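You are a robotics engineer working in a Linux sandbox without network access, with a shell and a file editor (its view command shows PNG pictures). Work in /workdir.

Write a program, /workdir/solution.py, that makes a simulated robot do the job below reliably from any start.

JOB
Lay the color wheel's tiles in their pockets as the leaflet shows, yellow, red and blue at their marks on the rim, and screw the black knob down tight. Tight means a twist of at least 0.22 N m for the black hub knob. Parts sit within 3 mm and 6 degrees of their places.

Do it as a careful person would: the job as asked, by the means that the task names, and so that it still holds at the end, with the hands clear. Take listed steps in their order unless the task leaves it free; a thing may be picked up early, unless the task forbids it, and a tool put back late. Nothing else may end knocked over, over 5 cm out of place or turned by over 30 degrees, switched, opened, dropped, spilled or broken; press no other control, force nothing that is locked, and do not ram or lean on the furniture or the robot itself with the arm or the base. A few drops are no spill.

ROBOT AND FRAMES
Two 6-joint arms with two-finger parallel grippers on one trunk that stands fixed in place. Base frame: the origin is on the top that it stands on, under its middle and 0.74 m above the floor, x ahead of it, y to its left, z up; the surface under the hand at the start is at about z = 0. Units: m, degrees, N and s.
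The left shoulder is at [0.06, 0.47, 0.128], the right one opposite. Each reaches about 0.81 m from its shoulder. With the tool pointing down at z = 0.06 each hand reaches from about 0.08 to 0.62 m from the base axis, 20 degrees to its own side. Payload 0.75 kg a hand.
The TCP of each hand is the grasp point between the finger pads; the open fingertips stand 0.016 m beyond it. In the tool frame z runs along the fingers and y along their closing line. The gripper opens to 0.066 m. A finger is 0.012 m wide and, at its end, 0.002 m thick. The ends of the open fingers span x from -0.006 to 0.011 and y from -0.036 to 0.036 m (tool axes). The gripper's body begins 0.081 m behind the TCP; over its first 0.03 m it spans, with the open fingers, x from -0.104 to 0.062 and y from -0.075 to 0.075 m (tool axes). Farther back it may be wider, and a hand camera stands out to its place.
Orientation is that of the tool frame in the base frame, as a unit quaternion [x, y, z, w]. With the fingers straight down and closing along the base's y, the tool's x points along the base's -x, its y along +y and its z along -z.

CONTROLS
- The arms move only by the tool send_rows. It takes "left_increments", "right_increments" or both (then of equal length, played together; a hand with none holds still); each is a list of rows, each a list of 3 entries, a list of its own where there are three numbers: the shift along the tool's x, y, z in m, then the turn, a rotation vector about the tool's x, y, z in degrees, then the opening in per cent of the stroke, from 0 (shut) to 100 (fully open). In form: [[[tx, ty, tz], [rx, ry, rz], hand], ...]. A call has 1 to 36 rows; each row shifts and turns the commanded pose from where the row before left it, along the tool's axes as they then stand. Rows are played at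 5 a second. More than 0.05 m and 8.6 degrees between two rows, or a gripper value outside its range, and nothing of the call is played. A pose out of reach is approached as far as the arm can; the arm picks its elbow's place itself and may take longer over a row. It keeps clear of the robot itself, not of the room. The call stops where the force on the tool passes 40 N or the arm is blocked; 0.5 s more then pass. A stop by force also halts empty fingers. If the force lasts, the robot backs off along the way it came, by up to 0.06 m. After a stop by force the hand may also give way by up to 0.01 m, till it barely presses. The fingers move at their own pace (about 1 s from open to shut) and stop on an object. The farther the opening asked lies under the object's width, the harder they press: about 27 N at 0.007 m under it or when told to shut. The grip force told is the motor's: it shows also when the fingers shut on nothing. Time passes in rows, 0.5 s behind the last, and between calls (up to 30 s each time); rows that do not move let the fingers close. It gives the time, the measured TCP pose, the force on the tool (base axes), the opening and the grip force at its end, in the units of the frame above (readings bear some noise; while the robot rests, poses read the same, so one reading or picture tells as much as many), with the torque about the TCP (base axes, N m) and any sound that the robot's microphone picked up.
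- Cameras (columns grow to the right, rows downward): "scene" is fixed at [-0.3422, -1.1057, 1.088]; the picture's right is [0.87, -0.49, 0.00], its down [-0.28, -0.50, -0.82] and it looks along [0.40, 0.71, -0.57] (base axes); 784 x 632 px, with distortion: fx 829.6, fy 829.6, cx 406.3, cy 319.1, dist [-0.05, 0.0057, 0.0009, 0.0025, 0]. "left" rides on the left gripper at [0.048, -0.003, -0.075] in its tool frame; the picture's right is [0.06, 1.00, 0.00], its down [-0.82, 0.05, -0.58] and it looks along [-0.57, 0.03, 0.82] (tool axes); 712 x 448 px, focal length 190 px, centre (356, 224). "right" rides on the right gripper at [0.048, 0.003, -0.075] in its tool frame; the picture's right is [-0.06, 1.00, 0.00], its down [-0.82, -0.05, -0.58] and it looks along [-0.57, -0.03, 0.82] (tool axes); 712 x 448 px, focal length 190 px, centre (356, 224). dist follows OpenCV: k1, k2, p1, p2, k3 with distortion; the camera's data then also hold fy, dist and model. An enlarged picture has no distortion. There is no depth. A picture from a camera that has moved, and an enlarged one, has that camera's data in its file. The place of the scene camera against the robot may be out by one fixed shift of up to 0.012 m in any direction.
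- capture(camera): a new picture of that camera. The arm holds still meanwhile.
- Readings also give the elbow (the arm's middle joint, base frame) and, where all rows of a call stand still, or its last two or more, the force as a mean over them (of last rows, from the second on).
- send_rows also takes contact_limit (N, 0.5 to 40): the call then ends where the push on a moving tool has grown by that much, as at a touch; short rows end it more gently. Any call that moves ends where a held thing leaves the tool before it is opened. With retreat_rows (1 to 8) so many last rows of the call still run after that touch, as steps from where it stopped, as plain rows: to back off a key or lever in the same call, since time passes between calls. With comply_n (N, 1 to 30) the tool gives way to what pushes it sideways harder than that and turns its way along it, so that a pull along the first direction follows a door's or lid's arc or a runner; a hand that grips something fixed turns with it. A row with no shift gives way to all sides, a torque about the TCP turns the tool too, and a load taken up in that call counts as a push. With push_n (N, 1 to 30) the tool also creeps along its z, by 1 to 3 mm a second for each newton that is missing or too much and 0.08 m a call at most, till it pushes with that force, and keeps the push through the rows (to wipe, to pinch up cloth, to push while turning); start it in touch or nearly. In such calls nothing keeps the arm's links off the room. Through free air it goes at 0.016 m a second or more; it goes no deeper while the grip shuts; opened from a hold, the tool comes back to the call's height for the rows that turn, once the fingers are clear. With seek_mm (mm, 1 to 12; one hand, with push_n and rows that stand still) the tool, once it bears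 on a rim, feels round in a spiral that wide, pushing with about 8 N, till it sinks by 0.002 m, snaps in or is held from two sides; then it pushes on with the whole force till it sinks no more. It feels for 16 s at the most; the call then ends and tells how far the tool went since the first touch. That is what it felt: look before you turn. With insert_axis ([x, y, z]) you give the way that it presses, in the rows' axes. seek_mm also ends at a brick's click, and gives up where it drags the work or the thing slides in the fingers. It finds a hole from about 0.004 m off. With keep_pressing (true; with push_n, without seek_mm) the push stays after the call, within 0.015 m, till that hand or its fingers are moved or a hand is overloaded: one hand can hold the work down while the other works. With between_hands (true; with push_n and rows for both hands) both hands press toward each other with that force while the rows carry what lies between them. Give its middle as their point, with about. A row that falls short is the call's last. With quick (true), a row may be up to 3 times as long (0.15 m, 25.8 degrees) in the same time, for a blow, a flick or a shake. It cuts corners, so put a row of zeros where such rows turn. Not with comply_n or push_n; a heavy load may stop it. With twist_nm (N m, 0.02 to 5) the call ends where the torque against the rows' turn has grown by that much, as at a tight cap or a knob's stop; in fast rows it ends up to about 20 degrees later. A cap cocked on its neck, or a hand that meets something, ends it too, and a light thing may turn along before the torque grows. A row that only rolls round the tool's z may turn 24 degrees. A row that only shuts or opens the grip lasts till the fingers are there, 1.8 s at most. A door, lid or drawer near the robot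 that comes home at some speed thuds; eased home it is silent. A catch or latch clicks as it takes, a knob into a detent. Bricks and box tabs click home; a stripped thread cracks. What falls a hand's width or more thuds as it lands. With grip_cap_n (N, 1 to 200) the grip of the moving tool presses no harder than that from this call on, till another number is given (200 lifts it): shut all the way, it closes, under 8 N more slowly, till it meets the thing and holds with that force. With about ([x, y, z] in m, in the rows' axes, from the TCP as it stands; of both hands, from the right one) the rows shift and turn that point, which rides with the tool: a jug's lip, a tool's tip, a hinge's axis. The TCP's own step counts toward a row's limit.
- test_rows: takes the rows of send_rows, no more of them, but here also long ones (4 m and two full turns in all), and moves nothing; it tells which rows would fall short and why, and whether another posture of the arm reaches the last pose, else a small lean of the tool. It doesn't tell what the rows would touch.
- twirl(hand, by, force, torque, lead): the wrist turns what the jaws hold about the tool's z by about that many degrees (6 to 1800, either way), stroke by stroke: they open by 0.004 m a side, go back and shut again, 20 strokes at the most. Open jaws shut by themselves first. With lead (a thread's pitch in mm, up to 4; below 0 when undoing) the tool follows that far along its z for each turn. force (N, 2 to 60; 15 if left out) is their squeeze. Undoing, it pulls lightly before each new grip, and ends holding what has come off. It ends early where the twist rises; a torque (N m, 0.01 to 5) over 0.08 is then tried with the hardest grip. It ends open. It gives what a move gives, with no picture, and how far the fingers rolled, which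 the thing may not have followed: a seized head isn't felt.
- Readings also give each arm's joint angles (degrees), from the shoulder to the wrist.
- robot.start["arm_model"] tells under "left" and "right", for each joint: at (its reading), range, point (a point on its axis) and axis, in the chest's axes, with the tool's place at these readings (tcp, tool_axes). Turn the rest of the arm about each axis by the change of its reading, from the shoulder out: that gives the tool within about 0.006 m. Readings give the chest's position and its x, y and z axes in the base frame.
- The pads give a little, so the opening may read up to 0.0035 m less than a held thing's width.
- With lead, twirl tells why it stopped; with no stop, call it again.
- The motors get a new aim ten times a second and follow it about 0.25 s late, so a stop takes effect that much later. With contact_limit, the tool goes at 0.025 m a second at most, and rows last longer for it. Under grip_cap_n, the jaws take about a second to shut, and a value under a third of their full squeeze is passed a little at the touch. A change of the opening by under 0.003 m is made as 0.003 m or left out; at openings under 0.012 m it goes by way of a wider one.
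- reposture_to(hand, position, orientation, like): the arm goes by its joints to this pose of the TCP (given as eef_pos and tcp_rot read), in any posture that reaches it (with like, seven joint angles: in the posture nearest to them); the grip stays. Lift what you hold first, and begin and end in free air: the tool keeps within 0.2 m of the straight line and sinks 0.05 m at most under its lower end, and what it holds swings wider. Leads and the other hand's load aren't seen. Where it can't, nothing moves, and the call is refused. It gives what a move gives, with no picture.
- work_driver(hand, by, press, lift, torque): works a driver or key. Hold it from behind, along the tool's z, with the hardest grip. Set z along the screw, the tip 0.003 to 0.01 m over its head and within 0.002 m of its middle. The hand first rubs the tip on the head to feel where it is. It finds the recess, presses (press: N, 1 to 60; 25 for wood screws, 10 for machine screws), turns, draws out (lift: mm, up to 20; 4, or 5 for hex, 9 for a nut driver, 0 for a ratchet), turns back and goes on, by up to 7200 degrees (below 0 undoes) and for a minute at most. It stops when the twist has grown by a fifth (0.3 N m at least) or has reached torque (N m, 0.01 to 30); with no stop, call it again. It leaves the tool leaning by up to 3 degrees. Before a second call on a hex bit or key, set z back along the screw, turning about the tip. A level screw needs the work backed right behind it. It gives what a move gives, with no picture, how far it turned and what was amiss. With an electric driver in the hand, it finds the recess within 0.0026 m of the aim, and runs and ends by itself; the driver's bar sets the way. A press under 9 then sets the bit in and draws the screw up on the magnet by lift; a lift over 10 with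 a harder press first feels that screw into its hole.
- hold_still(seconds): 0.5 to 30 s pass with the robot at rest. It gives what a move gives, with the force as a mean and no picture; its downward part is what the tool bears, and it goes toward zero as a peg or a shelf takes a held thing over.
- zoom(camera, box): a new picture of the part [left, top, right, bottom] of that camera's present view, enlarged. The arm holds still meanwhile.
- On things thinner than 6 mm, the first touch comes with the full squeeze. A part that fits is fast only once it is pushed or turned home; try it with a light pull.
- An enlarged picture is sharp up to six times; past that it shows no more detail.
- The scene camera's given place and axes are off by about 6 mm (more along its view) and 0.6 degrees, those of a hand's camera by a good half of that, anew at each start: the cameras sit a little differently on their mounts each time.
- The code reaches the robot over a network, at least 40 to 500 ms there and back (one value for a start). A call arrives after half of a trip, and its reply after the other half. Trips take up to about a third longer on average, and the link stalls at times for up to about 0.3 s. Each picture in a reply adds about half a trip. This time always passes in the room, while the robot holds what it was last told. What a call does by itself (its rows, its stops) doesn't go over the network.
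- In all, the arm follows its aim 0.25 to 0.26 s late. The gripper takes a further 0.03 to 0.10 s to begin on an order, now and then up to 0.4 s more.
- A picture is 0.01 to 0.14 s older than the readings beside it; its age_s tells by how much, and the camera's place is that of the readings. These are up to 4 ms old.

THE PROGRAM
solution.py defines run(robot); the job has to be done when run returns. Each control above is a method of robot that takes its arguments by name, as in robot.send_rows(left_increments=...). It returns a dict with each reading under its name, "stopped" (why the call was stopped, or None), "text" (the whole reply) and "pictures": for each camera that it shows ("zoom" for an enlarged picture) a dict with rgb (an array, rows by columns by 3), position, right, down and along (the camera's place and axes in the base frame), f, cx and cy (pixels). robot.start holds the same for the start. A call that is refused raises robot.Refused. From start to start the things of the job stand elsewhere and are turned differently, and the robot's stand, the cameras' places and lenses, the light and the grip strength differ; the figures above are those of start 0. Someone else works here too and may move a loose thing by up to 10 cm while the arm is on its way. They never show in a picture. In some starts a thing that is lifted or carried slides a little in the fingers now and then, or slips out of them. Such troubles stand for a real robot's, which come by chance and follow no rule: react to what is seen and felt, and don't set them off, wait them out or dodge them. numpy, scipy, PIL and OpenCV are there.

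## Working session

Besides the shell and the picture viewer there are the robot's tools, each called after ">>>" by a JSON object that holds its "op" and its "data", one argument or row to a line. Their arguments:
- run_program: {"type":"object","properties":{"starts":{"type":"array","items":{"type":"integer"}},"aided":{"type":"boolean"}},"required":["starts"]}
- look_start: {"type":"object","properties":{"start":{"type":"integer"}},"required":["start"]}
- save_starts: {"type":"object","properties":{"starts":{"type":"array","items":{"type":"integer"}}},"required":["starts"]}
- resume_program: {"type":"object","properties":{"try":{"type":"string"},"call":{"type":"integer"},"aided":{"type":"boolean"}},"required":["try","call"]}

Start 0 reads:
time_s: 0.0
left_eef_pos: [0.3122, 0.2802, 0.336]
left_tcp_rot: [0.0, 1.0, 0.006, -0.008]
left_force: [-0.3, 0.8, -0.3]
left_ft_torque: [0.0, -0.04, 0.0]
left_width: 0.0659
left_finger_force: 0.1
left_joint angles: [37.0, -4.1, 0.0, 73.7, 0.0, 111.5, 36.9]
left_elbow: [0.09, 0.4468, 0.4311]
right_eef_pos: [0.2869, -0.0048, 0.2123]
right_tcp_rot: [-0.004, 1.0, -0.011, -0.006]
right_force: [0.4, -0.7, 0.5]
right_ft_torque: [0.01, -0.02, 0.0]
right_width: 0.0659
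right_finger_force: 0.0
right_joint angles: [64.0, 39.5, 0.0, 33.0, 0.1, 108.9, 63.4]
right_elbow: [0.164, -0.257, 0.322]
chest position: [0.0003, 0.0001, 0.128]
chest axes: [[1.0, 0.0, 0.0], [0.0, 1.0, 0.0], [0.0, 0.0, 1.0]]
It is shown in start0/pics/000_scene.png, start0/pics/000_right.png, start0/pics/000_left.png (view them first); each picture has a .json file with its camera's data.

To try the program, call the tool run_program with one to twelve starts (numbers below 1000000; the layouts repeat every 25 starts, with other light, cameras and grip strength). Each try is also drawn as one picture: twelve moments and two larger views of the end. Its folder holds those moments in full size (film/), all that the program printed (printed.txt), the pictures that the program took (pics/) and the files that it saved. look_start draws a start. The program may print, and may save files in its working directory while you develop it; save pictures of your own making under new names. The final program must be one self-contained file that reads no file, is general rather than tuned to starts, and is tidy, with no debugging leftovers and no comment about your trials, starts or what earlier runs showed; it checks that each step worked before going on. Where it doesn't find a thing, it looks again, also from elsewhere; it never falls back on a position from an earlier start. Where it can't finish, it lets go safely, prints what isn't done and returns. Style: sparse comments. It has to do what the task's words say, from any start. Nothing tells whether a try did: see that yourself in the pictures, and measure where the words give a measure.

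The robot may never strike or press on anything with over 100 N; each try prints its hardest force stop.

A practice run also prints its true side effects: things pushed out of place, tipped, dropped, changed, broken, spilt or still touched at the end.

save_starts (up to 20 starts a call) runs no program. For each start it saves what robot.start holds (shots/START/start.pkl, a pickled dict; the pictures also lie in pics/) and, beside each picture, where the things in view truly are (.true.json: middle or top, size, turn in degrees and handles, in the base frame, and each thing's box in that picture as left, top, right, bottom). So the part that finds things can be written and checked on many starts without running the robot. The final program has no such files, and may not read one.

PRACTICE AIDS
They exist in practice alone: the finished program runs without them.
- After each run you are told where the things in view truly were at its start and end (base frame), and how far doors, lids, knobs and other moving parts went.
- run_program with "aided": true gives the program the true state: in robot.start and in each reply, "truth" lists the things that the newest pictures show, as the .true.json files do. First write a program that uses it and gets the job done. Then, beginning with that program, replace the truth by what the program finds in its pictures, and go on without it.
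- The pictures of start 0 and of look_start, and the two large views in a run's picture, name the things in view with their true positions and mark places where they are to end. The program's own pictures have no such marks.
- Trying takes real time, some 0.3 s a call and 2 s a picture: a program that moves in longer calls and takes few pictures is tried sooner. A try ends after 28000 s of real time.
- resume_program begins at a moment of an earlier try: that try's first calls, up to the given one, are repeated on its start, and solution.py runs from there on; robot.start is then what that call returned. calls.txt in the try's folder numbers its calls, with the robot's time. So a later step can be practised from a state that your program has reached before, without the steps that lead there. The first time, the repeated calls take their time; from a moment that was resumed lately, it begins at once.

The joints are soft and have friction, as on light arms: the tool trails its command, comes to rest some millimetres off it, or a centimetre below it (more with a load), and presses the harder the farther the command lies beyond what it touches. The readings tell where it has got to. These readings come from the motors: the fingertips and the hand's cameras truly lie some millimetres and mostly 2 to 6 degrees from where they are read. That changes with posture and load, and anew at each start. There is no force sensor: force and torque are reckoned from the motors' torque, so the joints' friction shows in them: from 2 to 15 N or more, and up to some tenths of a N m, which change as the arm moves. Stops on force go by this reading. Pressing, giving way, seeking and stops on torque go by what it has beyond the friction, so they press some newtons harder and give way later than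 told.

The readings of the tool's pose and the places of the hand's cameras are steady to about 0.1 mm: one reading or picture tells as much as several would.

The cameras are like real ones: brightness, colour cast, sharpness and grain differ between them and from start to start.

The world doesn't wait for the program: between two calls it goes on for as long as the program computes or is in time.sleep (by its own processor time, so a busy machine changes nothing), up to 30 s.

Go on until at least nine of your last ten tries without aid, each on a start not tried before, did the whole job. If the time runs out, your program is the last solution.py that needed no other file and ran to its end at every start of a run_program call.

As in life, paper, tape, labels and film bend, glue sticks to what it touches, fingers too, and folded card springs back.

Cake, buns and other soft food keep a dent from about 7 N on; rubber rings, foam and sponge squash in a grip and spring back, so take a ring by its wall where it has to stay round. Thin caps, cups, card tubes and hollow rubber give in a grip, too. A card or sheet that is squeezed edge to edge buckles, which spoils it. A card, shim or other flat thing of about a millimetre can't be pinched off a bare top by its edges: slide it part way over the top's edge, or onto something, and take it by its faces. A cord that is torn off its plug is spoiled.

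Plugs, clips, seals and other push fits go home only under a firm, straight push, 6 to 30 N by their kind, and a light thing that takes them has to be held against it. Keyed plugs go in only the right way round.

```bash
cd /workdir; ls -laR . | head -50; cat start0/pics/*.json; nproc; free -g; python3 -c "import cv2, scipy, numpy; print(cv2.__version__, scipy.__version__, numpy.__version__)"
```

```text
.:
total 16
drwxr-xr-x  4 agent agent 4096 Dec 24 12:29 .
drwxr-xr-x 22 root  root  4096 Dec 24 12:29 ..
drwxr-xr-x  2 agent agent 4096 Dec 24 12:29 pics
drwxr-xr-x  3 agent agent 4096 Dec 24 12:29 start0

./pics:
total 8
drwxr-xr-x 2 agent agent 4096 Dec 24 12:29 .
drwxr-xr-x 4 agent agent 4096 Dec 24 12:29 ..

./start0:
total 12
drwxr-xr-x 3 agent agent 4096 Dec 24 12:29 .
drwxr-xr-x 4 agent agent 4096 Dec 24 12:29 ..
drwxr-xr-x 2 agent agent 4096 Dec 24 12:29 pics

./start0/pics:
total 1748
drwxr-xr-x 2 agent agent   4096 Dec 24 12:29 .
drwxr-xr-x 3 agent agent   4096 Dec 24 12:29 ..
-rw-r--r-- 1 agent agent    198 Jan  1  1970 000_left.json
-rw-r--r-- 1 agent agent 464880 Jan  1  1970 000_left.png
-rw-r--r-- 1 agent agent    200 Jan  1  1970 000_right.json
-rw-r--r-- 1 agent agent 518312 Jan  1  1970 000_right.png
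-rw-r--r-- 1 agent agent    275 Jan  1  1970 000_scene.json
-rw-r--r-- 1 agent agent 780640 Jan  1  1970 000_scene.png
{"position": [0.2649, 0.2773, 0.4116], "right": [-0.0587, 0.9982, 0.0127], "down": [0.8257, 0.0414, 0.5627], "along": [0.5612, 0.0436, -0.8265], "f": 190.2, "cx": 356.0, "cy": 224.0, "age_s": 0.014}{"position": [0.2411, -0.001, 0.2879], "right": [0.0514, 0.9984, -0.0222], "down": [0.8243, -0.0299, 0.5653], "along": [0.5639, -0.0474, -0.8245], "f": 190.2, "cx": 356.0, "cy": 224.0, "age_s": 0.028}{"position": [-0.3422, -1.1057, 1.088], "right": [0.8703, -0.4925, 0.0], "down": [-0.2822, -0.4988, -0.8195], "along": [0.4036, 0.7132, -0.5731], "f": 829.6, "cx": 406.3, "cy": 319.1, "fy": 829.6, "dist": [-0.05, 0.0057, 0.0009, 0.0025, 0], "model": "radial", "age_s": 0.081}2
               total        used        free      shared  buff/cache   available
Mem:               3           0           3           0           0           3
Swap:              0           0           0
4.12.0 1.16.1 2.3.5
```

View /workdir/start0/pics/000_scene.png

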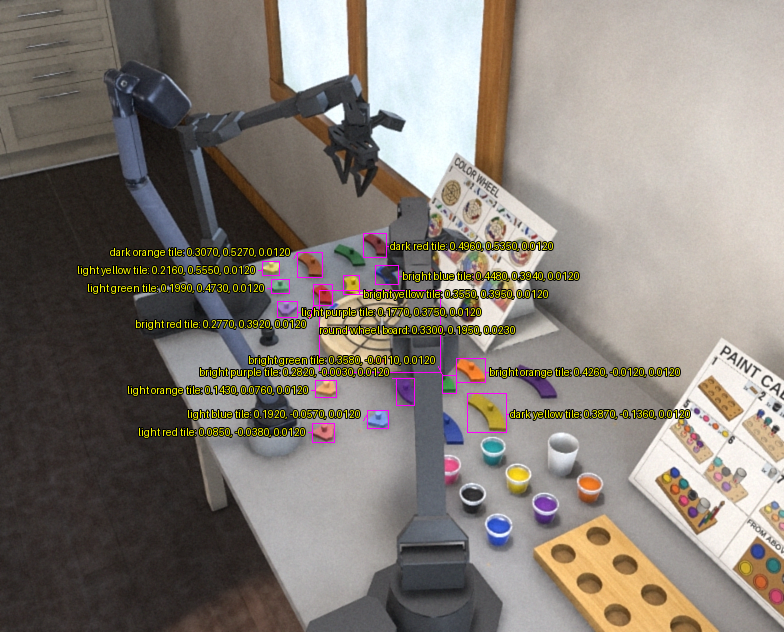

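View /workdir/start0/pics/000_right.png

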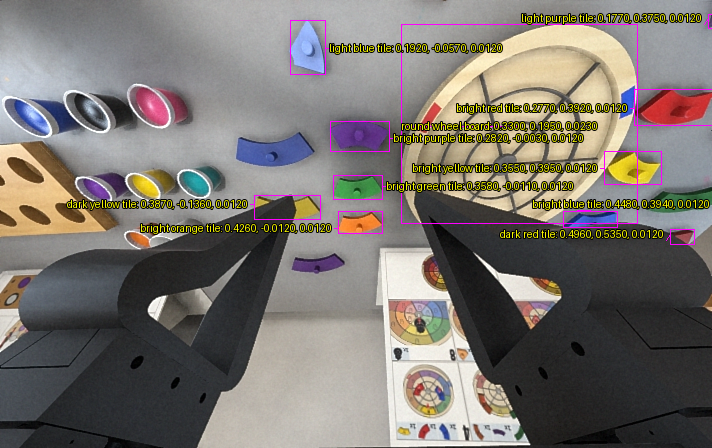

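View /workdir/start0/pics/000_left.png

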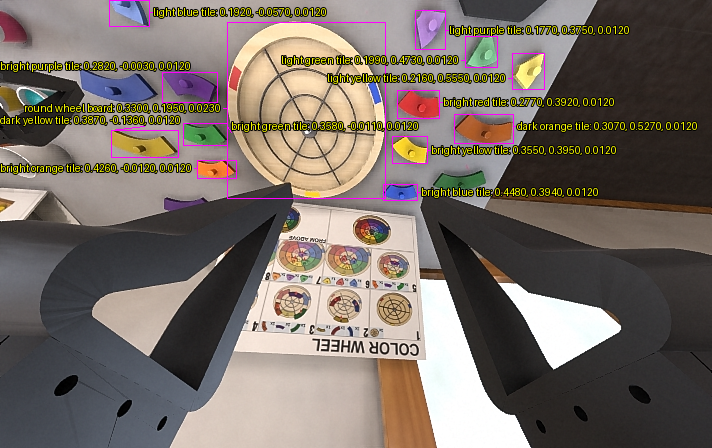

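>>> {"op": "save_starts", "data": {
  "starts": [0,1,2,3,4,5,6,7,8,9,10,11,12,13,14,15,16,17,18,19]
}}

```text
shots/0: start.pkl, pics/000_scene.true.json, pics/000_right.true.json, pics/000_left.true.json
shots/1: start.pkl, pics/000_scene.true.json, pics/000_right.true.json, pics/000_left.true.json
shots/2: start.pkl, pics/000_scene.true.json, pics/000_right.true.json, pics/000_left.true.json
shots/3: start.pkl, pics/000_scene.true.json, pics/000_right.true.json, pics/000_left.true.json
shots/4: start.pkl, pics/000_scene.true.json, pics/000_right.true.json, pics/000_left.true.json
shots/5: start.pkl, pics/000_scene.true.json, pics/000_right.true.json, pics/000_left.true.json
shots/6: start.pkl, pics/000_scene.true.json, pics/000_right.true.json, pics/000_left.true.json
shots/7: start.pkl, pics/000_scene.true.json, pics/000_right.true.json, pics/000_left.true.json
shots/8: start.pkl, pics/000_scene.true.json, pics/000_right.true.json, pics/000_left.true.json
shots/9: start.pkl, pics/000_scene.true.json, pics/000_right.true.json, pics/000_left.true.json
shots/10: start.pkl, pics/000_scene.true.json, pics/000_right.true.json, pics/000_left.true.json
shots/11: start.pkl, pics/000_scene.true.json, pics/000_right.true.json, pics/000_left.true.json
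shots/12: start.pkl, pics/000_scene.true.json, pics/000_right.true.json, pics/000_left.true.json
shots/13: start.pkl, pics/000_scene.true.json, pics/000_right.true.json, pics/000_left.true.json
shots/14: start.pkl, pics/000_scene.true.json, pics/000_right.true.json, pics/000_left.true.json
shots/15: start.pkl, pics/000_scene.true.json, pics/000_right.true.json, pics/000_left.true.json
shots/16: start.pkl, pics/000_scene.true.json, pics/000_right.true.json, pics/000_left.true.json
shots/17: start.pkl, pics/000_scene.true.json, pics/000_right.true.json, pics/000_left.true.json
shots/18: start.pkl, pics/000_scene.true.json, pics/000_right.true.json, pics/000_left.true.json
shots/19: start.pkl, pics/000_scene.true.json, pics/000_right.true.json, pics/000_left.true.json
```

>>> {"op": "look_start", "data": {
  "start": 1
}}

```text
time_s: 0.0
left_eef_pos: [0.3589, 0.2131, 0.2147]
left_tcp_rot: [0.002, 1.0, 0.006, -0.008]
left_force: [-0.7, 0.2, -0.2]
left_ft_torque: [0.03, -0.04, 0.0]
left_width: 0.066
left_finger_force: 0.0
left_joint angles: [40.7, 7.5, 0.0, 83.1, 0.0, 90.6, 40.4]
left_elbow: [0.1341, 0.4061, 0.418]
right_eef_pos: [0.331, -0.1198, 0.2142]
right_tcp_rot: [-0.004, 1.0, -0.009, -0.006]
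right_force: [0.3, -1.0, 0.1]
right_ft_torque: [0.06, -0.03, -0.01]
right_width: 0.066
right_finger_force: 0.0
right_joint angles: [52.3, 17.6, 0.0, 69.0, 0.0, 94.6, 51.8]
right_elbow: [0.1499, -0.3531, 0.3961]
chest position: [0.0, 0.0001, 0.1281]
chest axes: [[1.0, 0.0004, 0.0], [-0.0004, 1.0, 0.0], [0.0, 0.0, 1.0]]
pictures: runs/002_start1/pics/000_scene.png, runs/002_start1/pics/000_right.png, runs/002_start1/pics/000_left.png
```

```bash
cd /workdir; ls -R shots/0; cat shots/0/pics/000_scene.true.json; echo; cat shots/0/pics/000_left.true.json; python3 -c "
import pickle
s=pickle.load(open('shots/0/start.pkl','rb'))
for k,v in s.items():
    if k=='pictures':
        for c,p in v.items(): print(c,{a:(b.shape if a=='rgb' else b) for a,b in p.items()})
    else: print(k,v)
"
```

```text
shots/0:
pics
start.pkl

shots/0/pics:
000_left.json
000_left.png
000_left.true.json
000_right.json
000_right.png
000_right.true.json
000_scene.json
000_scene.png
000_scene.true.json
{"time_s": 0.0, "things": [{"name": "round wheel board", "centre": [0.33, 0.195, 0.023], "size": [0.274, 0.274, 0.046], "yaw": -90.0, "tilt": 0, "foot_top_z": [0.0, 0.046], "box": [319, 290, 440, 372]}, {"name": "light yellow tile", "centre": [0.216, 0.555, 0.012], "size": [0.046, 0.035, 0.023], "yaw": 2.0, "tilt": 0, "foot_top_z": [0.0, 0.023], "box": [262, 261, 279, 275]}, {"name": "light orange tile", "centre": [0.143, 0.076, 0.012], "size": [0.046, 0.035, 0.023], "yaw": 15.0, "tilt": 0, "foot_top_z": [0.0, 0.023], "box": [315, 380, 336, 397]}, {"name": "light red tile", "centre": [0.085, -0.038, 0.012], "size": [0.046, 0.035, 0.023], "yaw": -1.0, "tilt": 0, "foot_top_z": [0.0, 0.023], "box": [312, 423, 334, 442]}, {"name": "light purple tile", "centre": [0.177, 0.375, 0.012], "size": [0.046, 0.035,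 0.023], "yaw": -31.0, "tilt": 0, "foot_top_z": [0.0, 0.023], "box": [277, 301, 297, 317]}, {"name": "light blue tile", "centre": [0.192, -0.057, 0.012], "size": [0.046, 0.035, 0.023], "yaw": 12.0, "tilt": 0, "foot_top_z": [0.0, 0.023], "box": [367, 410, 388, 428]}, {"name": "light green tile", "centre": [0.199, 0.473, 0.012], "size": [0.046, 0.035, 0.023], "yaw": -80.0, "tilt": 0, "foot_top_z": [0.0, 0.023], "box": [271, 279, 289, 293]}, {"name": "bright yellow tile", "centre": [0.355, 0.395, 0.012], "size": [0.081, 0.036, 0.023], "yaw": -111.0, "tilt": 0, "foot_top_z": [0.0, 0.023], "box": [343, 275, 359, 294]}, {"name": "bright orange tile", "centre": [0.426, -0.012, 0.012], "size": [0.081, 0.036, 0.023], "yaw": -84.0, "tilt": 0, "foot_top_z": [0.0, 0.023], "box": [456, 358, 485, 382]}, {"name": "bright red tile", "centre": [0.277, 0.392, 0.012], "size": [0.081, 0.036, 0.023], "yaw": -97.0, "tilt": 0, "foot_top_z": [0.0, 0.023], "box": [313, 284, 332, 305]}, {"name": "bright purple tile", "centre": [0.282, -0.003, 0.012], "size": [0.081, 0.036, 0.023], "yaw": 84.0, "tilt": 0, "foot_top_z": [0.0, 0.023], "box": [396, 378, 414, 405]}, {"name": "bright blue tile", "centre": [0.448, 0.394, 0.012], "size": [0.081, 0.036, 0.023], "yaw": -89.0, "tilt": 0, "foot_top_z": [0.0, 0.023], "box": [375, 265, 398, 284]}, {"name": "bright green tile", "centre": [0.358, -0.011, 0.012], "size": [0.081, 0.036, 0.023], "yaw": -88.0, "tilt": 0, "foot_top_z": [0.0, 0.023], "box": [442, 375, 456, 393]}, {"name": "dark yellow tile", "centre": [0.387, -0.136, 0.012], "size": [0.117, 0.043, 0.023], "yaw": -93.0, "tilt": 0, "foot_top_z": [0.0, 0.023], "box": [467, 393, 506, 432]}, {"name": "dark orange tile", "centre": [0.307, 0.527, 0.012], "size": [0.117, 0.043, 0.023], "yaw": -94.0, "tilt": 0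, "foot_top_z": [0.0, 0.023], "box": [297, 252, 322, 277]}, {"name": "dark red tile", "centre": [0.496, 0.535, 0.012], "size": [0.117, 0.043, 0.023], "yaw": -94.0, "tilt": 0, "foot_top_z": [0.0, 0.023], "box": [363, 233, 386, 257]}]}
{"time_s": 0.0, "things": [{"name": "round wheel board", "centre": [0.33, 0.195, 0.023], "size": [0.274, 0.274, 0.046], "yaw": -90.0, "tilt": 0, "foot_top_z": [0.0, 0.046], "box": [227, 22, 385, 198]}, {"name": "light yellow tile", "centre": [0.216, 0.555, 0.012], "size": [0.046, 0.035, 0.023], "yaw": 2.0, "tilt": 0, "foot_top_z": [0.0, 0.023], "box": [512, 53, 544, 89]}, {"name": "light orange tile", "centre": [0.143, 0.076, 0.012], "size": [0.046, 0.035, 0.023], "yaw": 15.0, "tilt": 0, "foot_top_z": [0.0, 0.023]}, {"name": "light red tile", "centre": [0.085, -0.038, 0.012], "size": [0.046, 0.035, 0.023], "yaw": -1.0, "tilt": 0, "foot_top_z": [0.0, 0.023]}, {"name": "light purple tile", "centre": [0.177, 0.375, 0.012], "size": [0.046, 0.035, 0.023], "yaw": -31.0, "tilt": 0, "foot_top_z": [0.0, 0.023], "box": [415, 10, 445, 49]}, {"name": "light blue tile", "centre": [0.192, -0.057, 0.012], "size": [0.046, 0.035, 0.023], "yaw": 12.0, "tilt": 0, "foot_top_z": [0.0, 0.023], "box": [109, 0, 149, 26]}, {"name": "light green tile", "centre": [0.199, 0.473, 0.012], "size": [0.046, 0.035, 0.023], "yaw": -80.0, "tilt": 0, "foot_top_z": [0.0, 0.023], "box": [465, 36, 497, 67]}, {"name": "bright yellow tile", "centre": [0.355, 0.395, 0.012], "size": [0.081, 0.036, 0.023], "yaw": -111.0, "tilt": 0, "foot_top_z": [0.0, 0.023], "box": [392, 136, 427, 163]}, {"name": "bright orange tile", "centre": [0.426, -0.012, 0.012], "size": [0.081, 0.036, 0.023], "yaw": -84.0, "tilt": 0, "foot_top_z": [0.0, 0.023], "box": [197, 160, 236, 178]}, {"name": "bright red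 tile", "centre": [0.277, 0.392, 0.012], "size": [0.081, 0.036, 0.023], "yaw": -97.0, "tilt": 0, "foot_top_z": [0.0, 0.023], "box": [397, 90, 439, 118]}, {"name": "bright purple tile", "centre": [0.282, -0.003, 0.012], "size": [0.081, 0.036, 0.023], "yaw": 84.0, "tilt": 0, "foot_top_z": [0.0, 0.023], "box": [162, 72, 217, 102]}, {"name": "bright blue tile", "centre": [0.448, 0.394, 0.012], "size": [0.081, 0.036, 0.023], "yaw": -89.0, "tilt": 0, "foot_top_z": [0.0, 0.023], "box": [383, 184, 417, 200]}, {"name": "bright green tile", "centre": [0.358, -0.011, 0.012], "size": [0.081, 0.036, 0.023], "yaw": -88.0, "tilt": 0, "foot_top_z": [0.0, 0.023], "box": [183, 123, 227, 145]}, {"name": "dark yellow tile", "centre": [0.387, -0.136, 0.012], "size": [0.117, 0.043, 0.023], "yaw": -93.0, "tilt": 0, "foot_top_z": [0.0, 0.023], "box": [111, 130, 178, 157]}, {"name": "dark orange tile", "centre": [0.307, 0.527, 0.012], "size": [0.117, 0.043, 0.023], "yaw": -94.0, "tilt": 0, "foot_top_z": [0.0, 0.023], "box": [454, 114, 513, 143]}, {"name": "dark red tile", "centre": [0.496, 0.535, 0.012], "size": [0.117, 0.043, 0.023], "yaw": -94.0, "tilt": 0, "foot_top_z": [0.0, 0.023]}]}stopped None
text time_s: 0.0
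left_eef_pos: [0.3122, 0.2802, 0.336]
left_tcp_rot: [0.0, 1.0, 0.006, -0.008]
left_force: [-0.3, 0.8, -0.3]
left_ft_torque: [0.0, -0.04, 0.0]
left_width: 0.0659
left_finger_force: 0.1
left_joint angles: [37.0, -4.1, 0.0, 73.7, 0.0, 111.5, 36.9]
left_elbow: [0.09, 0.4468, 0.4311]
right_eef_pos: [0.2869, -0.0048, 0.2123]
right_tcp_rot: [-0.004, 1.0, -0.011, -0.006]
right_force: [0.4, -0.7, 0.5]
right_ft_torque: [0.01, -0.02, 0.0]
right_width: 0.0659
right_finger_force: 0.0
right_joint angles: [64.0, 39.5, 0.0, 33.0, 0.1, 108.9, 63.4]
right_elbow: [0.164, -0.257, 0.322]
chest position: [0.0003, 0.0001, 0.128]
chest axes: [[1.0, 0.0, 0.0], [0.0, 1.0, 0.0], [0.0, 0.0, 1.0]]
time_s 0.0
left_eef_pos [0.3122, 0.2802, 0.336]
left_tcp_rot [0.0, 1.0, 0.006, -0.008]
left_force [-0.3, 0.8, -0.3]
left_ft_torque [0.0, -0.04, 0.0]
left_width 0.0659
left_finger_force 0.1
left_joint angles [37.0, -4.1, 0.0, 73.7, 0.0, 111.5, 36.9]
left_elbow [0.09, 0.4468, 0.4311]
right_eef_pos [0.2869, -0.0048, 0.2123]
right_tcp_rot [-0.004, 1.0, -0.011, -0.006]
right_force [0.4, -0.7, 0.5]
right_ft_torque [0.01, -0.02, 0.0]
right_width 0.0659
right_finger_force 0.0
right_joint angles [64.0, 39.5, 0.0, 33.0, 0.1, 108.9, 63.4]
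right_elbow [0.164, -0.257, 0.322]
chest position [0.0003, 0.0001, 0.128]
chest axes [[1.0, 0.0, 0.0], [0.0, 1.0, 0.0], [0.0, 0.0, 1.0]]
scene {'position': array([-0.3422, -1.1057,  1.088 ]), 'right': array([ 0.8703, -0.4925,  0.    ]), 'down': array([-0.2822, -0.4988, -0.8195]), 'along': array([ 0.4036,  0.7132, -0.5731]), 'f': 829.6, 'cx': 406.3, 'cy': 319.1, 'fy': 829.6, 'dist': array([-0.05  ,  0.0057,  0.0009,  0.0025,  0.    ]), 'model': 'radial', 'age_s': 0.081, 'rgb': (632, 784, 3)}
right {'position': array([ 0.2411, -0.001 ,  0.2879]), 'right': array([ 0.0514,  0.9984, -0.0222]), 'down': array([ 0.8243, -0.0299,  0.5653]), 'along': array([ 0.5639, -0.0474, -0.8245]), 'f': 190.2, 'cx': 356.0, 'cy': 224.0, 'age_s': 0.028, 'rgb': (448, 712, 3)}
left {'position': array([0.2649, 0.2773, 0.4116]), 'right': array([-0.0587,  0.9982,  0.0127]), 'down': array([0.8257, 0.0414, 0.5627]), 'along': array([ 0.5612,  0.0436, -0.8265]), 'f': 190.2, 'cx': 356.0, 'cy': 224.0, 'age_s': 0.014, 'rgb': (448, 712, 3)}
arm_model {'left': {'at': [36.99, -4.06, 0.0, 73.71, 0.0, 111.49, 36.95], 'range': [[-175.0, 175.0], [-104.0, 70.0], [0.0, 0.0], [2.0, 178.0], [-175.0, 175.0], [-105.0, 126.0], [-175.0, 175.0]], 'point': [[0.06, 0.47, -0.048], [0.06, 0.47, 0.0], [0.06, 0.47, 0.0], [0.0905, 0.447, 0.3035], [0.2403, 0.3342, 0.3731], [0.3151, 0.2778, 0.4079], [0.3135, 0.2791, 0.3031]], 'axis': [[0.0, 0.0, -1.0], [0.6016, 0.7988, 0.0], [0.0, 0.0, 0.0], [0.6016, 0.7988, 0.0], [-0.7489, 0.564, -0.3478], [0.6016, 0.7988, 0.0], [0.0159, -0.012, 0.9998]], 'slides': [False, False, False, False, False, False, False], 'tcp': [0.3121, 0.2802, 0.2081], 'tool_axes': [[-0.9999, -0.0003, 0.0151], [-0.0001, 0.9999, 0.012], [-0.0151, 0.012, -0.9998]]}, 'right': {'at': [63.95, 39.48, 0.0, 32.99, 0.12, 108.94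, 63.41], 'range': [[-175.0, 175.0], [-104.0, 70.0], [0.0, 0.0], [2.0, 178.0], [-175.0, 175.0], [-105.0, 126.0], [-175.0, 175.0]], 'point': [[0.06, -0.47, -0.048], [0.06, -0.47, 0.0], [0.06, -0.47, 0.0], [0.1639, -0.2573, 0.1937], [0.2477, -0.086, 0.2539], [0.2896, -0.0003, 0.2841], [0.2883, -0.0026, 0.1793]], 'axis': [[0.0, 0.0, 1.0], [-0.8984, 0.4391, 0.0], [0.0, 0.0, 0.0], [-0.8984, 0.4391, 0.0], [0.4188, 0.8567, 0.3011], [-0.8987, 0.4386, 0.0019], [-0.0126, -0.0214, -0.9997]], 'slides': [False, False, False, False, False, False, False], 'tcp': [0.2871, -0.0046, 0.0844], 'tool_axes': [[-0.9999, -0.0092, 0.012], [-0.0095, 0.9997, -0.0213], [-0.0118, -0.0214, -0.9997]]}}
```

View /workdir/runs/002_start1/pics/000_scene.png

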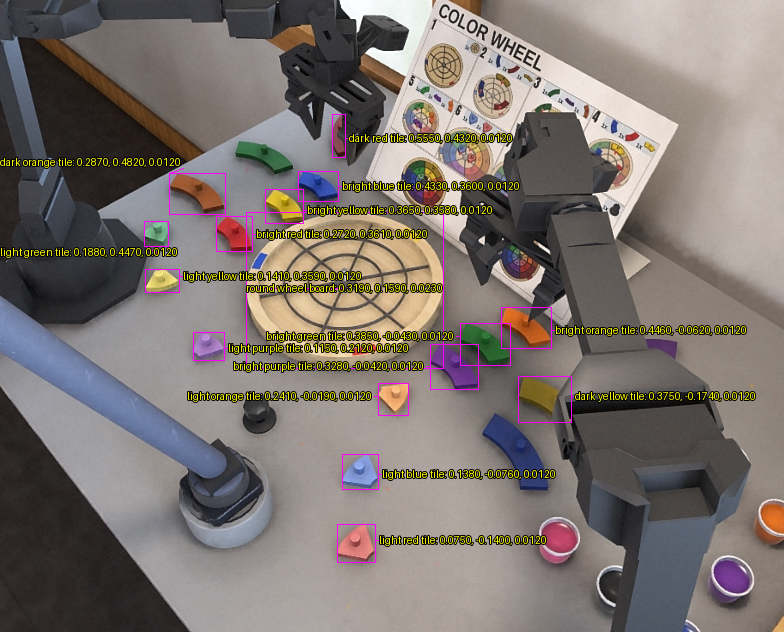

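>>> {"op": "save_starts", "data": {
  "starts": [20,21,22,23,24]
}}

```text
shots/20: start.pkl, pics/000_scene.true.json, pics/000_right.true.json, pics/000_left.true.json
shots/21: start.pkl, pics/000_scene.true.json, pics/000_right.true.json, pics/000_left.true.json
shots/22: start.pkl, pics/000_scene.true.json, pics/000_right.true.json, pics/000_left.true.json
shots/23: start.pkl, pics/000_scene.true.json, pics/000_right.true.json, pics/000_left.true.json
shots/24: start.pkl, pics/000_scene.true.json, pics/000_right.true.json, pics/000_left.true.json
```

```bash
cd /workdir; mkdir -p tmp; cat > sheet.py <<'E'
import pickle, numpy as np, cv2, json
for cam in ['scene','left','right']:
    for k in range(0,25,9):
        ims=[]
        for s in range(k,k+9):
            if s<25:
                d=pickle.load(open(f'shots/{s}/start.pkl','rb'))
                im=d['pictures'][cam]['rgb'][:,:,::-1].copy()
                cv2.putText(im,str(s),(10,30),0,1,(0,0,255),2)
                im=cv2.resize(im,(620,500 if cam=='scene' else 390),interpolation=cv2.INTER_AREA)
            else: im=np.zeros_like(im)
            ims.append(im)
        cv2.imwrite(f'tmp/sheet_{cam}_{k}.png',np.vstack([np.hstack(ims[i:i+3]) for i in (0,3,6)]))
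for s in range(25):
    d=pickle.load(open(f'shots/{s}/start.pkl','rb'))
    T={}
    for c in ['scene','left','right']:
        for t in json.load(open(f'shots/{s}/pics/000_{c}.true.json'))['things']: T[t['name']]=t
    b=T['round wheel board']
    print(s,b['centre'],b['size'],b['yaw'],len(T),d['left_eef_pos'],d['right_eef_pos'],d['pictures']['scene']['position'],d['pictures']['scene']['f'],d['pictures']['scene']['rgb'].shape,d['pictures']['left']['f'],d['pictures']['left']['rgb'].shape, d['arm_model']['left']['point'][1])
    print('   ',[n for n in T if 'tile' not in n])
E
python3 sheet.py
```

```text
0 [0.33, 0.195, 0.023] [0.274, 0.274, 0.046] -90.0 16 [0.3122, 0.2802, 0.336] [0.2869, -0.0048, 0.2123] [-0.3422 -1.1057  1.088 ] 829.6 (632, 784, 3) 190.2 (448, 712, 3) [0.06, 0.47, 0.0]
    ['round wheel board']
1 [0.319, 0.159, 0.023] [0.274, 0.274, 0.046] -90.0 16 [0.3589, 0.2131, 0.2147] [0.331, -0.1198, 0.2142] [-0.1466 -0.4561  0.8518] 807.9 (632, 784, 3) 190.2 (448, 712, 3) [0.06, 0.47, 0.0]
    ['round wheel board']
2 [0.38, 0.145, 0.023] [0.274, 0.274, 0.046] -90.0 16 [0.3172, 0.156, 0.2647] [0.3305, -0.1204, 0.243] [0.1212 0.8924 0.7363] 662.0 (632, 784, 3) 190.2 (448, 712, 3) [0.06, 0.47, 0.0]
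    ['round wheel board']
3 [0.356, 0.148, 0.023] [0.274, 0.274, 0.046] -94.0 16 [0.3003, 0.1877, 0.2869] [0.3327, -0.1156, 0.252] [-0.0018 -0.6416  1.1512] 829.6 (632, 784, 3) 190.2 (448, 712, 3) [0.06, 0.47, 0.0]
    ['round wheel board']
4 [0.374, 0.256, 0.023] [0.274, 0.274, 0.046] -91.0 16 [0.312, 0.2792, 0.3158] [0.2848, -0.0337, 0.2576] [-0.2807 -0.8117  1.338 ] 829.6 (632, 784, 3) 190.2 (448, 712, 3) [0.06, 0.47, 0.0]
    ['round wheel board']
5 [0.367, 0.138, 0.023] [0.274, 0.274, 0.046] -90.0 16 [0.3154, 0.1606, 0.2735] [0.338, -0.0951, 0.2137] [-0.1606 -0.551   1.2713] 829.6 (632, 784, 3) 190.2 (448, 712, 3) [0.06, 0.47, 0.0]
    ['round wheel board']
6 [0.403, 0.143, 0.023] [0.274, 0.274, 0.046] -91.0 16 [0.3456, 0.2354, 0.2155] [0.343, -0.0771, 0.2338] [-0.2646  0.8864  1.1447] 829.6 (632, 784, 3) 190.2 (448, 712, 3) [0.06, 0.47, 0.0]
    ['round wheel board']
7 [0.38, 0.145, 0.023] [0.274, 0.274, 0.046] -90.0 16 [0.3752, 0.1832, 0.2144] [0.332, -0.1171, 0.2363] [0.005  0.1875 1.108 ] 769.3 (632, 784, 3) 190.2 (448, 712, 3) [0.06, 0.47, 0.0]
    ['round wheel board']
8 [0.362, 0.137, 0.023] [0.274, 0.274, 0.046] -89.0 16 [0.3812, 0.2391, 0.2153] [0.3375, -0.0978, 0.2136] [-0.187  -0.6338  1.066 ] 829.6 (632, 784, 3) 190.2 (448, 712, 3) [0.06, 0.47, 0.0]
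    ['round wheel board']
9 [0.37, 0.255, 0.023] [0.274, 0.274, 0.046] -89.0 16 [0.3299, 0.2578, 0.2693] [0.2871, -0.01, 0.2125] [ 0.0952 -0.3661  0.9155] 665.4 (632, 784, 3) 190.2 (448, 712, 3) [0.06, 0.47, 0.0]
    ['round wheel board']
10 [0.38, 0.145, 0.023] [0.274, 0.274, 0.046] -90.0 16 [0.3813, 0.2634, 0.2151] [0.3309, -0.1207, 0.2135] [-0.2859 -0.5334  1.1341] 829.6 (632, 784, 3) 190.2 (448, 712, 3) [0.06, 0.47, 0.0]
    ['round wheel board']
11 [0.373, 0.145, 0.023] [0.274, 0.274, 0.046] -90.0 16 [0.3223, 0.1468, 0.2732] [0.336, -0.1059, 0.2533] [-0.7198 -0.9666  1.0943] 829.6 (632, 784, 3) 190.2 (448, 712, 3) [0.06, 0.47, 0.0]
    ['round wheel board']
12 [0.381, 0.144, 0.023] [0.274, 0.274, 0.046] -90.0 16 [0.3272, 0.1324, 0.214] [0.332, -0.1163, 0.2145] [-0.2171 -0.6496  1.1595] 829.6 (632, 784, 3) 190.2 (448, 712, 3) [0.06, 0.47, 0.0]
    ['round wheel board']
13 [0.36, 0.156, 0.023] [0.274, 0.274, 0.046] -90.0 16 [0.3085, 0.1734, 0.273] [0.3432, -0.0722, 0.2127] [-0.2955 -0.8582  1.4621] 829.6 (632, 784, 3) 190.2 (448, 712, 3) [0.06, 0.47, 0.0]
    ['round wheel board']
14 [0.371, 0.338, 0.023] [0.274, 0.274, 0.046] -90.0 16 [0.3674, 0.3764, 0.2624] [0.3949, -0.4695, 0.202] [ 0.0118 -0.461   1.023 ] 784.6 (632, 784, 3) 190.2 (448, 712, 3) [0.06, 0.47, 0.0]
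    ['round wheel board']
15 [0.392, 0.193, 0.023] [0.274, 0.274, 0.046] -93.0 16 [0.2924, 0.2005, 0.2885] [0.3354, -0.1054, 0.2133] [-0.2602 -0.6912  0.9731] 829.6 (632, 784, 3) 190.2 (448, 712, 3) [0.06, 0.47, 0.0]
    ['round wheel board']
16 [0.382, 0.252, 0.023] [0.274, 0.274, 0.046] -91.0 16 [0.3821, 0.3605, 0.2732] [0.3494, -0.039, 0.2124] [-0.1556 -0.5251  1.0757] 829.6 (632, 784, 3) 190.2 (448, 712, 3) [0.06, 0.47, 0.0]
    ['round wheel board']
17 [0.38, 0.145, 0.023] [0.274, 0.274, 0.046] -90.0 16 [0.2995, 0.1884, 0.2851] [0.3387, -0.0924, 0.2138] [-0.2518 -0.7455  0.9312] 829.6 (632, 784, 3) 190.2 (448, 712, 3) [0.06, 0.47, 0.0]
    ['round wheel board']
18 [0.33, 0.195, 0.023] [0.274, 0.274, 0.046] -90.0 16 [0.3707, 0.303, 0.2678] [0.2864, -0.0115, 0.2128] [-0.2642  1.1678  0.7932] 829.6 (632, 784, 3) 190.2 (448, 712, 3) [0.06, 0.47, 0.0]
    ['round wheel board']
19 [0.383, 0.151, 0.023] [0.274, 0.274, 0.046] -89.0 16 [0.3692, 0.195, 0.2149] [0.3425, -0.0758, 0.213] [-0.2591  0.788   1.1895] 829.6 (632, 784, 3) 190.2 (448, 712, 3) [0.06, 0.47, 0.0]
    ['round wheel board']
20 [0.397, 0.256, 0.023] [0.274, 0.274, 0.046] -91.0 16 [0.3446, 0.303, 0.2683] [0.2876, -0.0061, 0.2126] [ 0.0427 -0.3304  0.9376] 691.0 (632, 784, 3) 190.2 (448, 712, 3) [0.06, 0.47, 0.0]
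    ['round wheel board']
21 [0.389, 0.135, 0.023] [0.274, 0.274, 0.046] -90.0 16 [0.3087, 0.1729, 0.2625] [0.3274, -0.1285, 0.2139] [-0.0694 -0.4267  0.9737] 668.2 (632, 784, 3) 190.2 (448, 712, 3) [0.06, 0.47, 0.0]
    ['round wheel board']
22 [0.391, 0.243, 0.023] [0.274, 0.274, 0.046] -90.0 16 [0.3206, 0.2701, 0.2978] [0.2872, -0.0126, 0.2126] [-0.2014 -0.3839  0.6486] 700.9 (632, 784, 3) 190.2 (448, 712, 3) [0.06, 0.47, 0.0]
    ['round wheel board']
23 [0.376, 0.139, 0.023] [0.274, 0.274, 0.046] -88.0 16 [0.3192, 0.151, 0.215] [0.3413, -0.0825, 0.2131] [ 0.0234 -0.3282  0.9005] 691.7 (632, 784, 3) 190.2 (448, 712, 3) [0.06, 0.47, 0.0]
    ['round wheel board']
24 [0.38, 0.145, 0.023] [0.274, 0.274, 0.046] -90.0 16 [0.3725, 0.1885, 0.2143] [0.3431, -0.0733, 0.2131] [-0.2798  1.1727  1.4526] 829.6 (632, 784, 3) 190.2 (448, 712, 3) [0.06, 0.47, 0.0]
    ['round wheel board']
```

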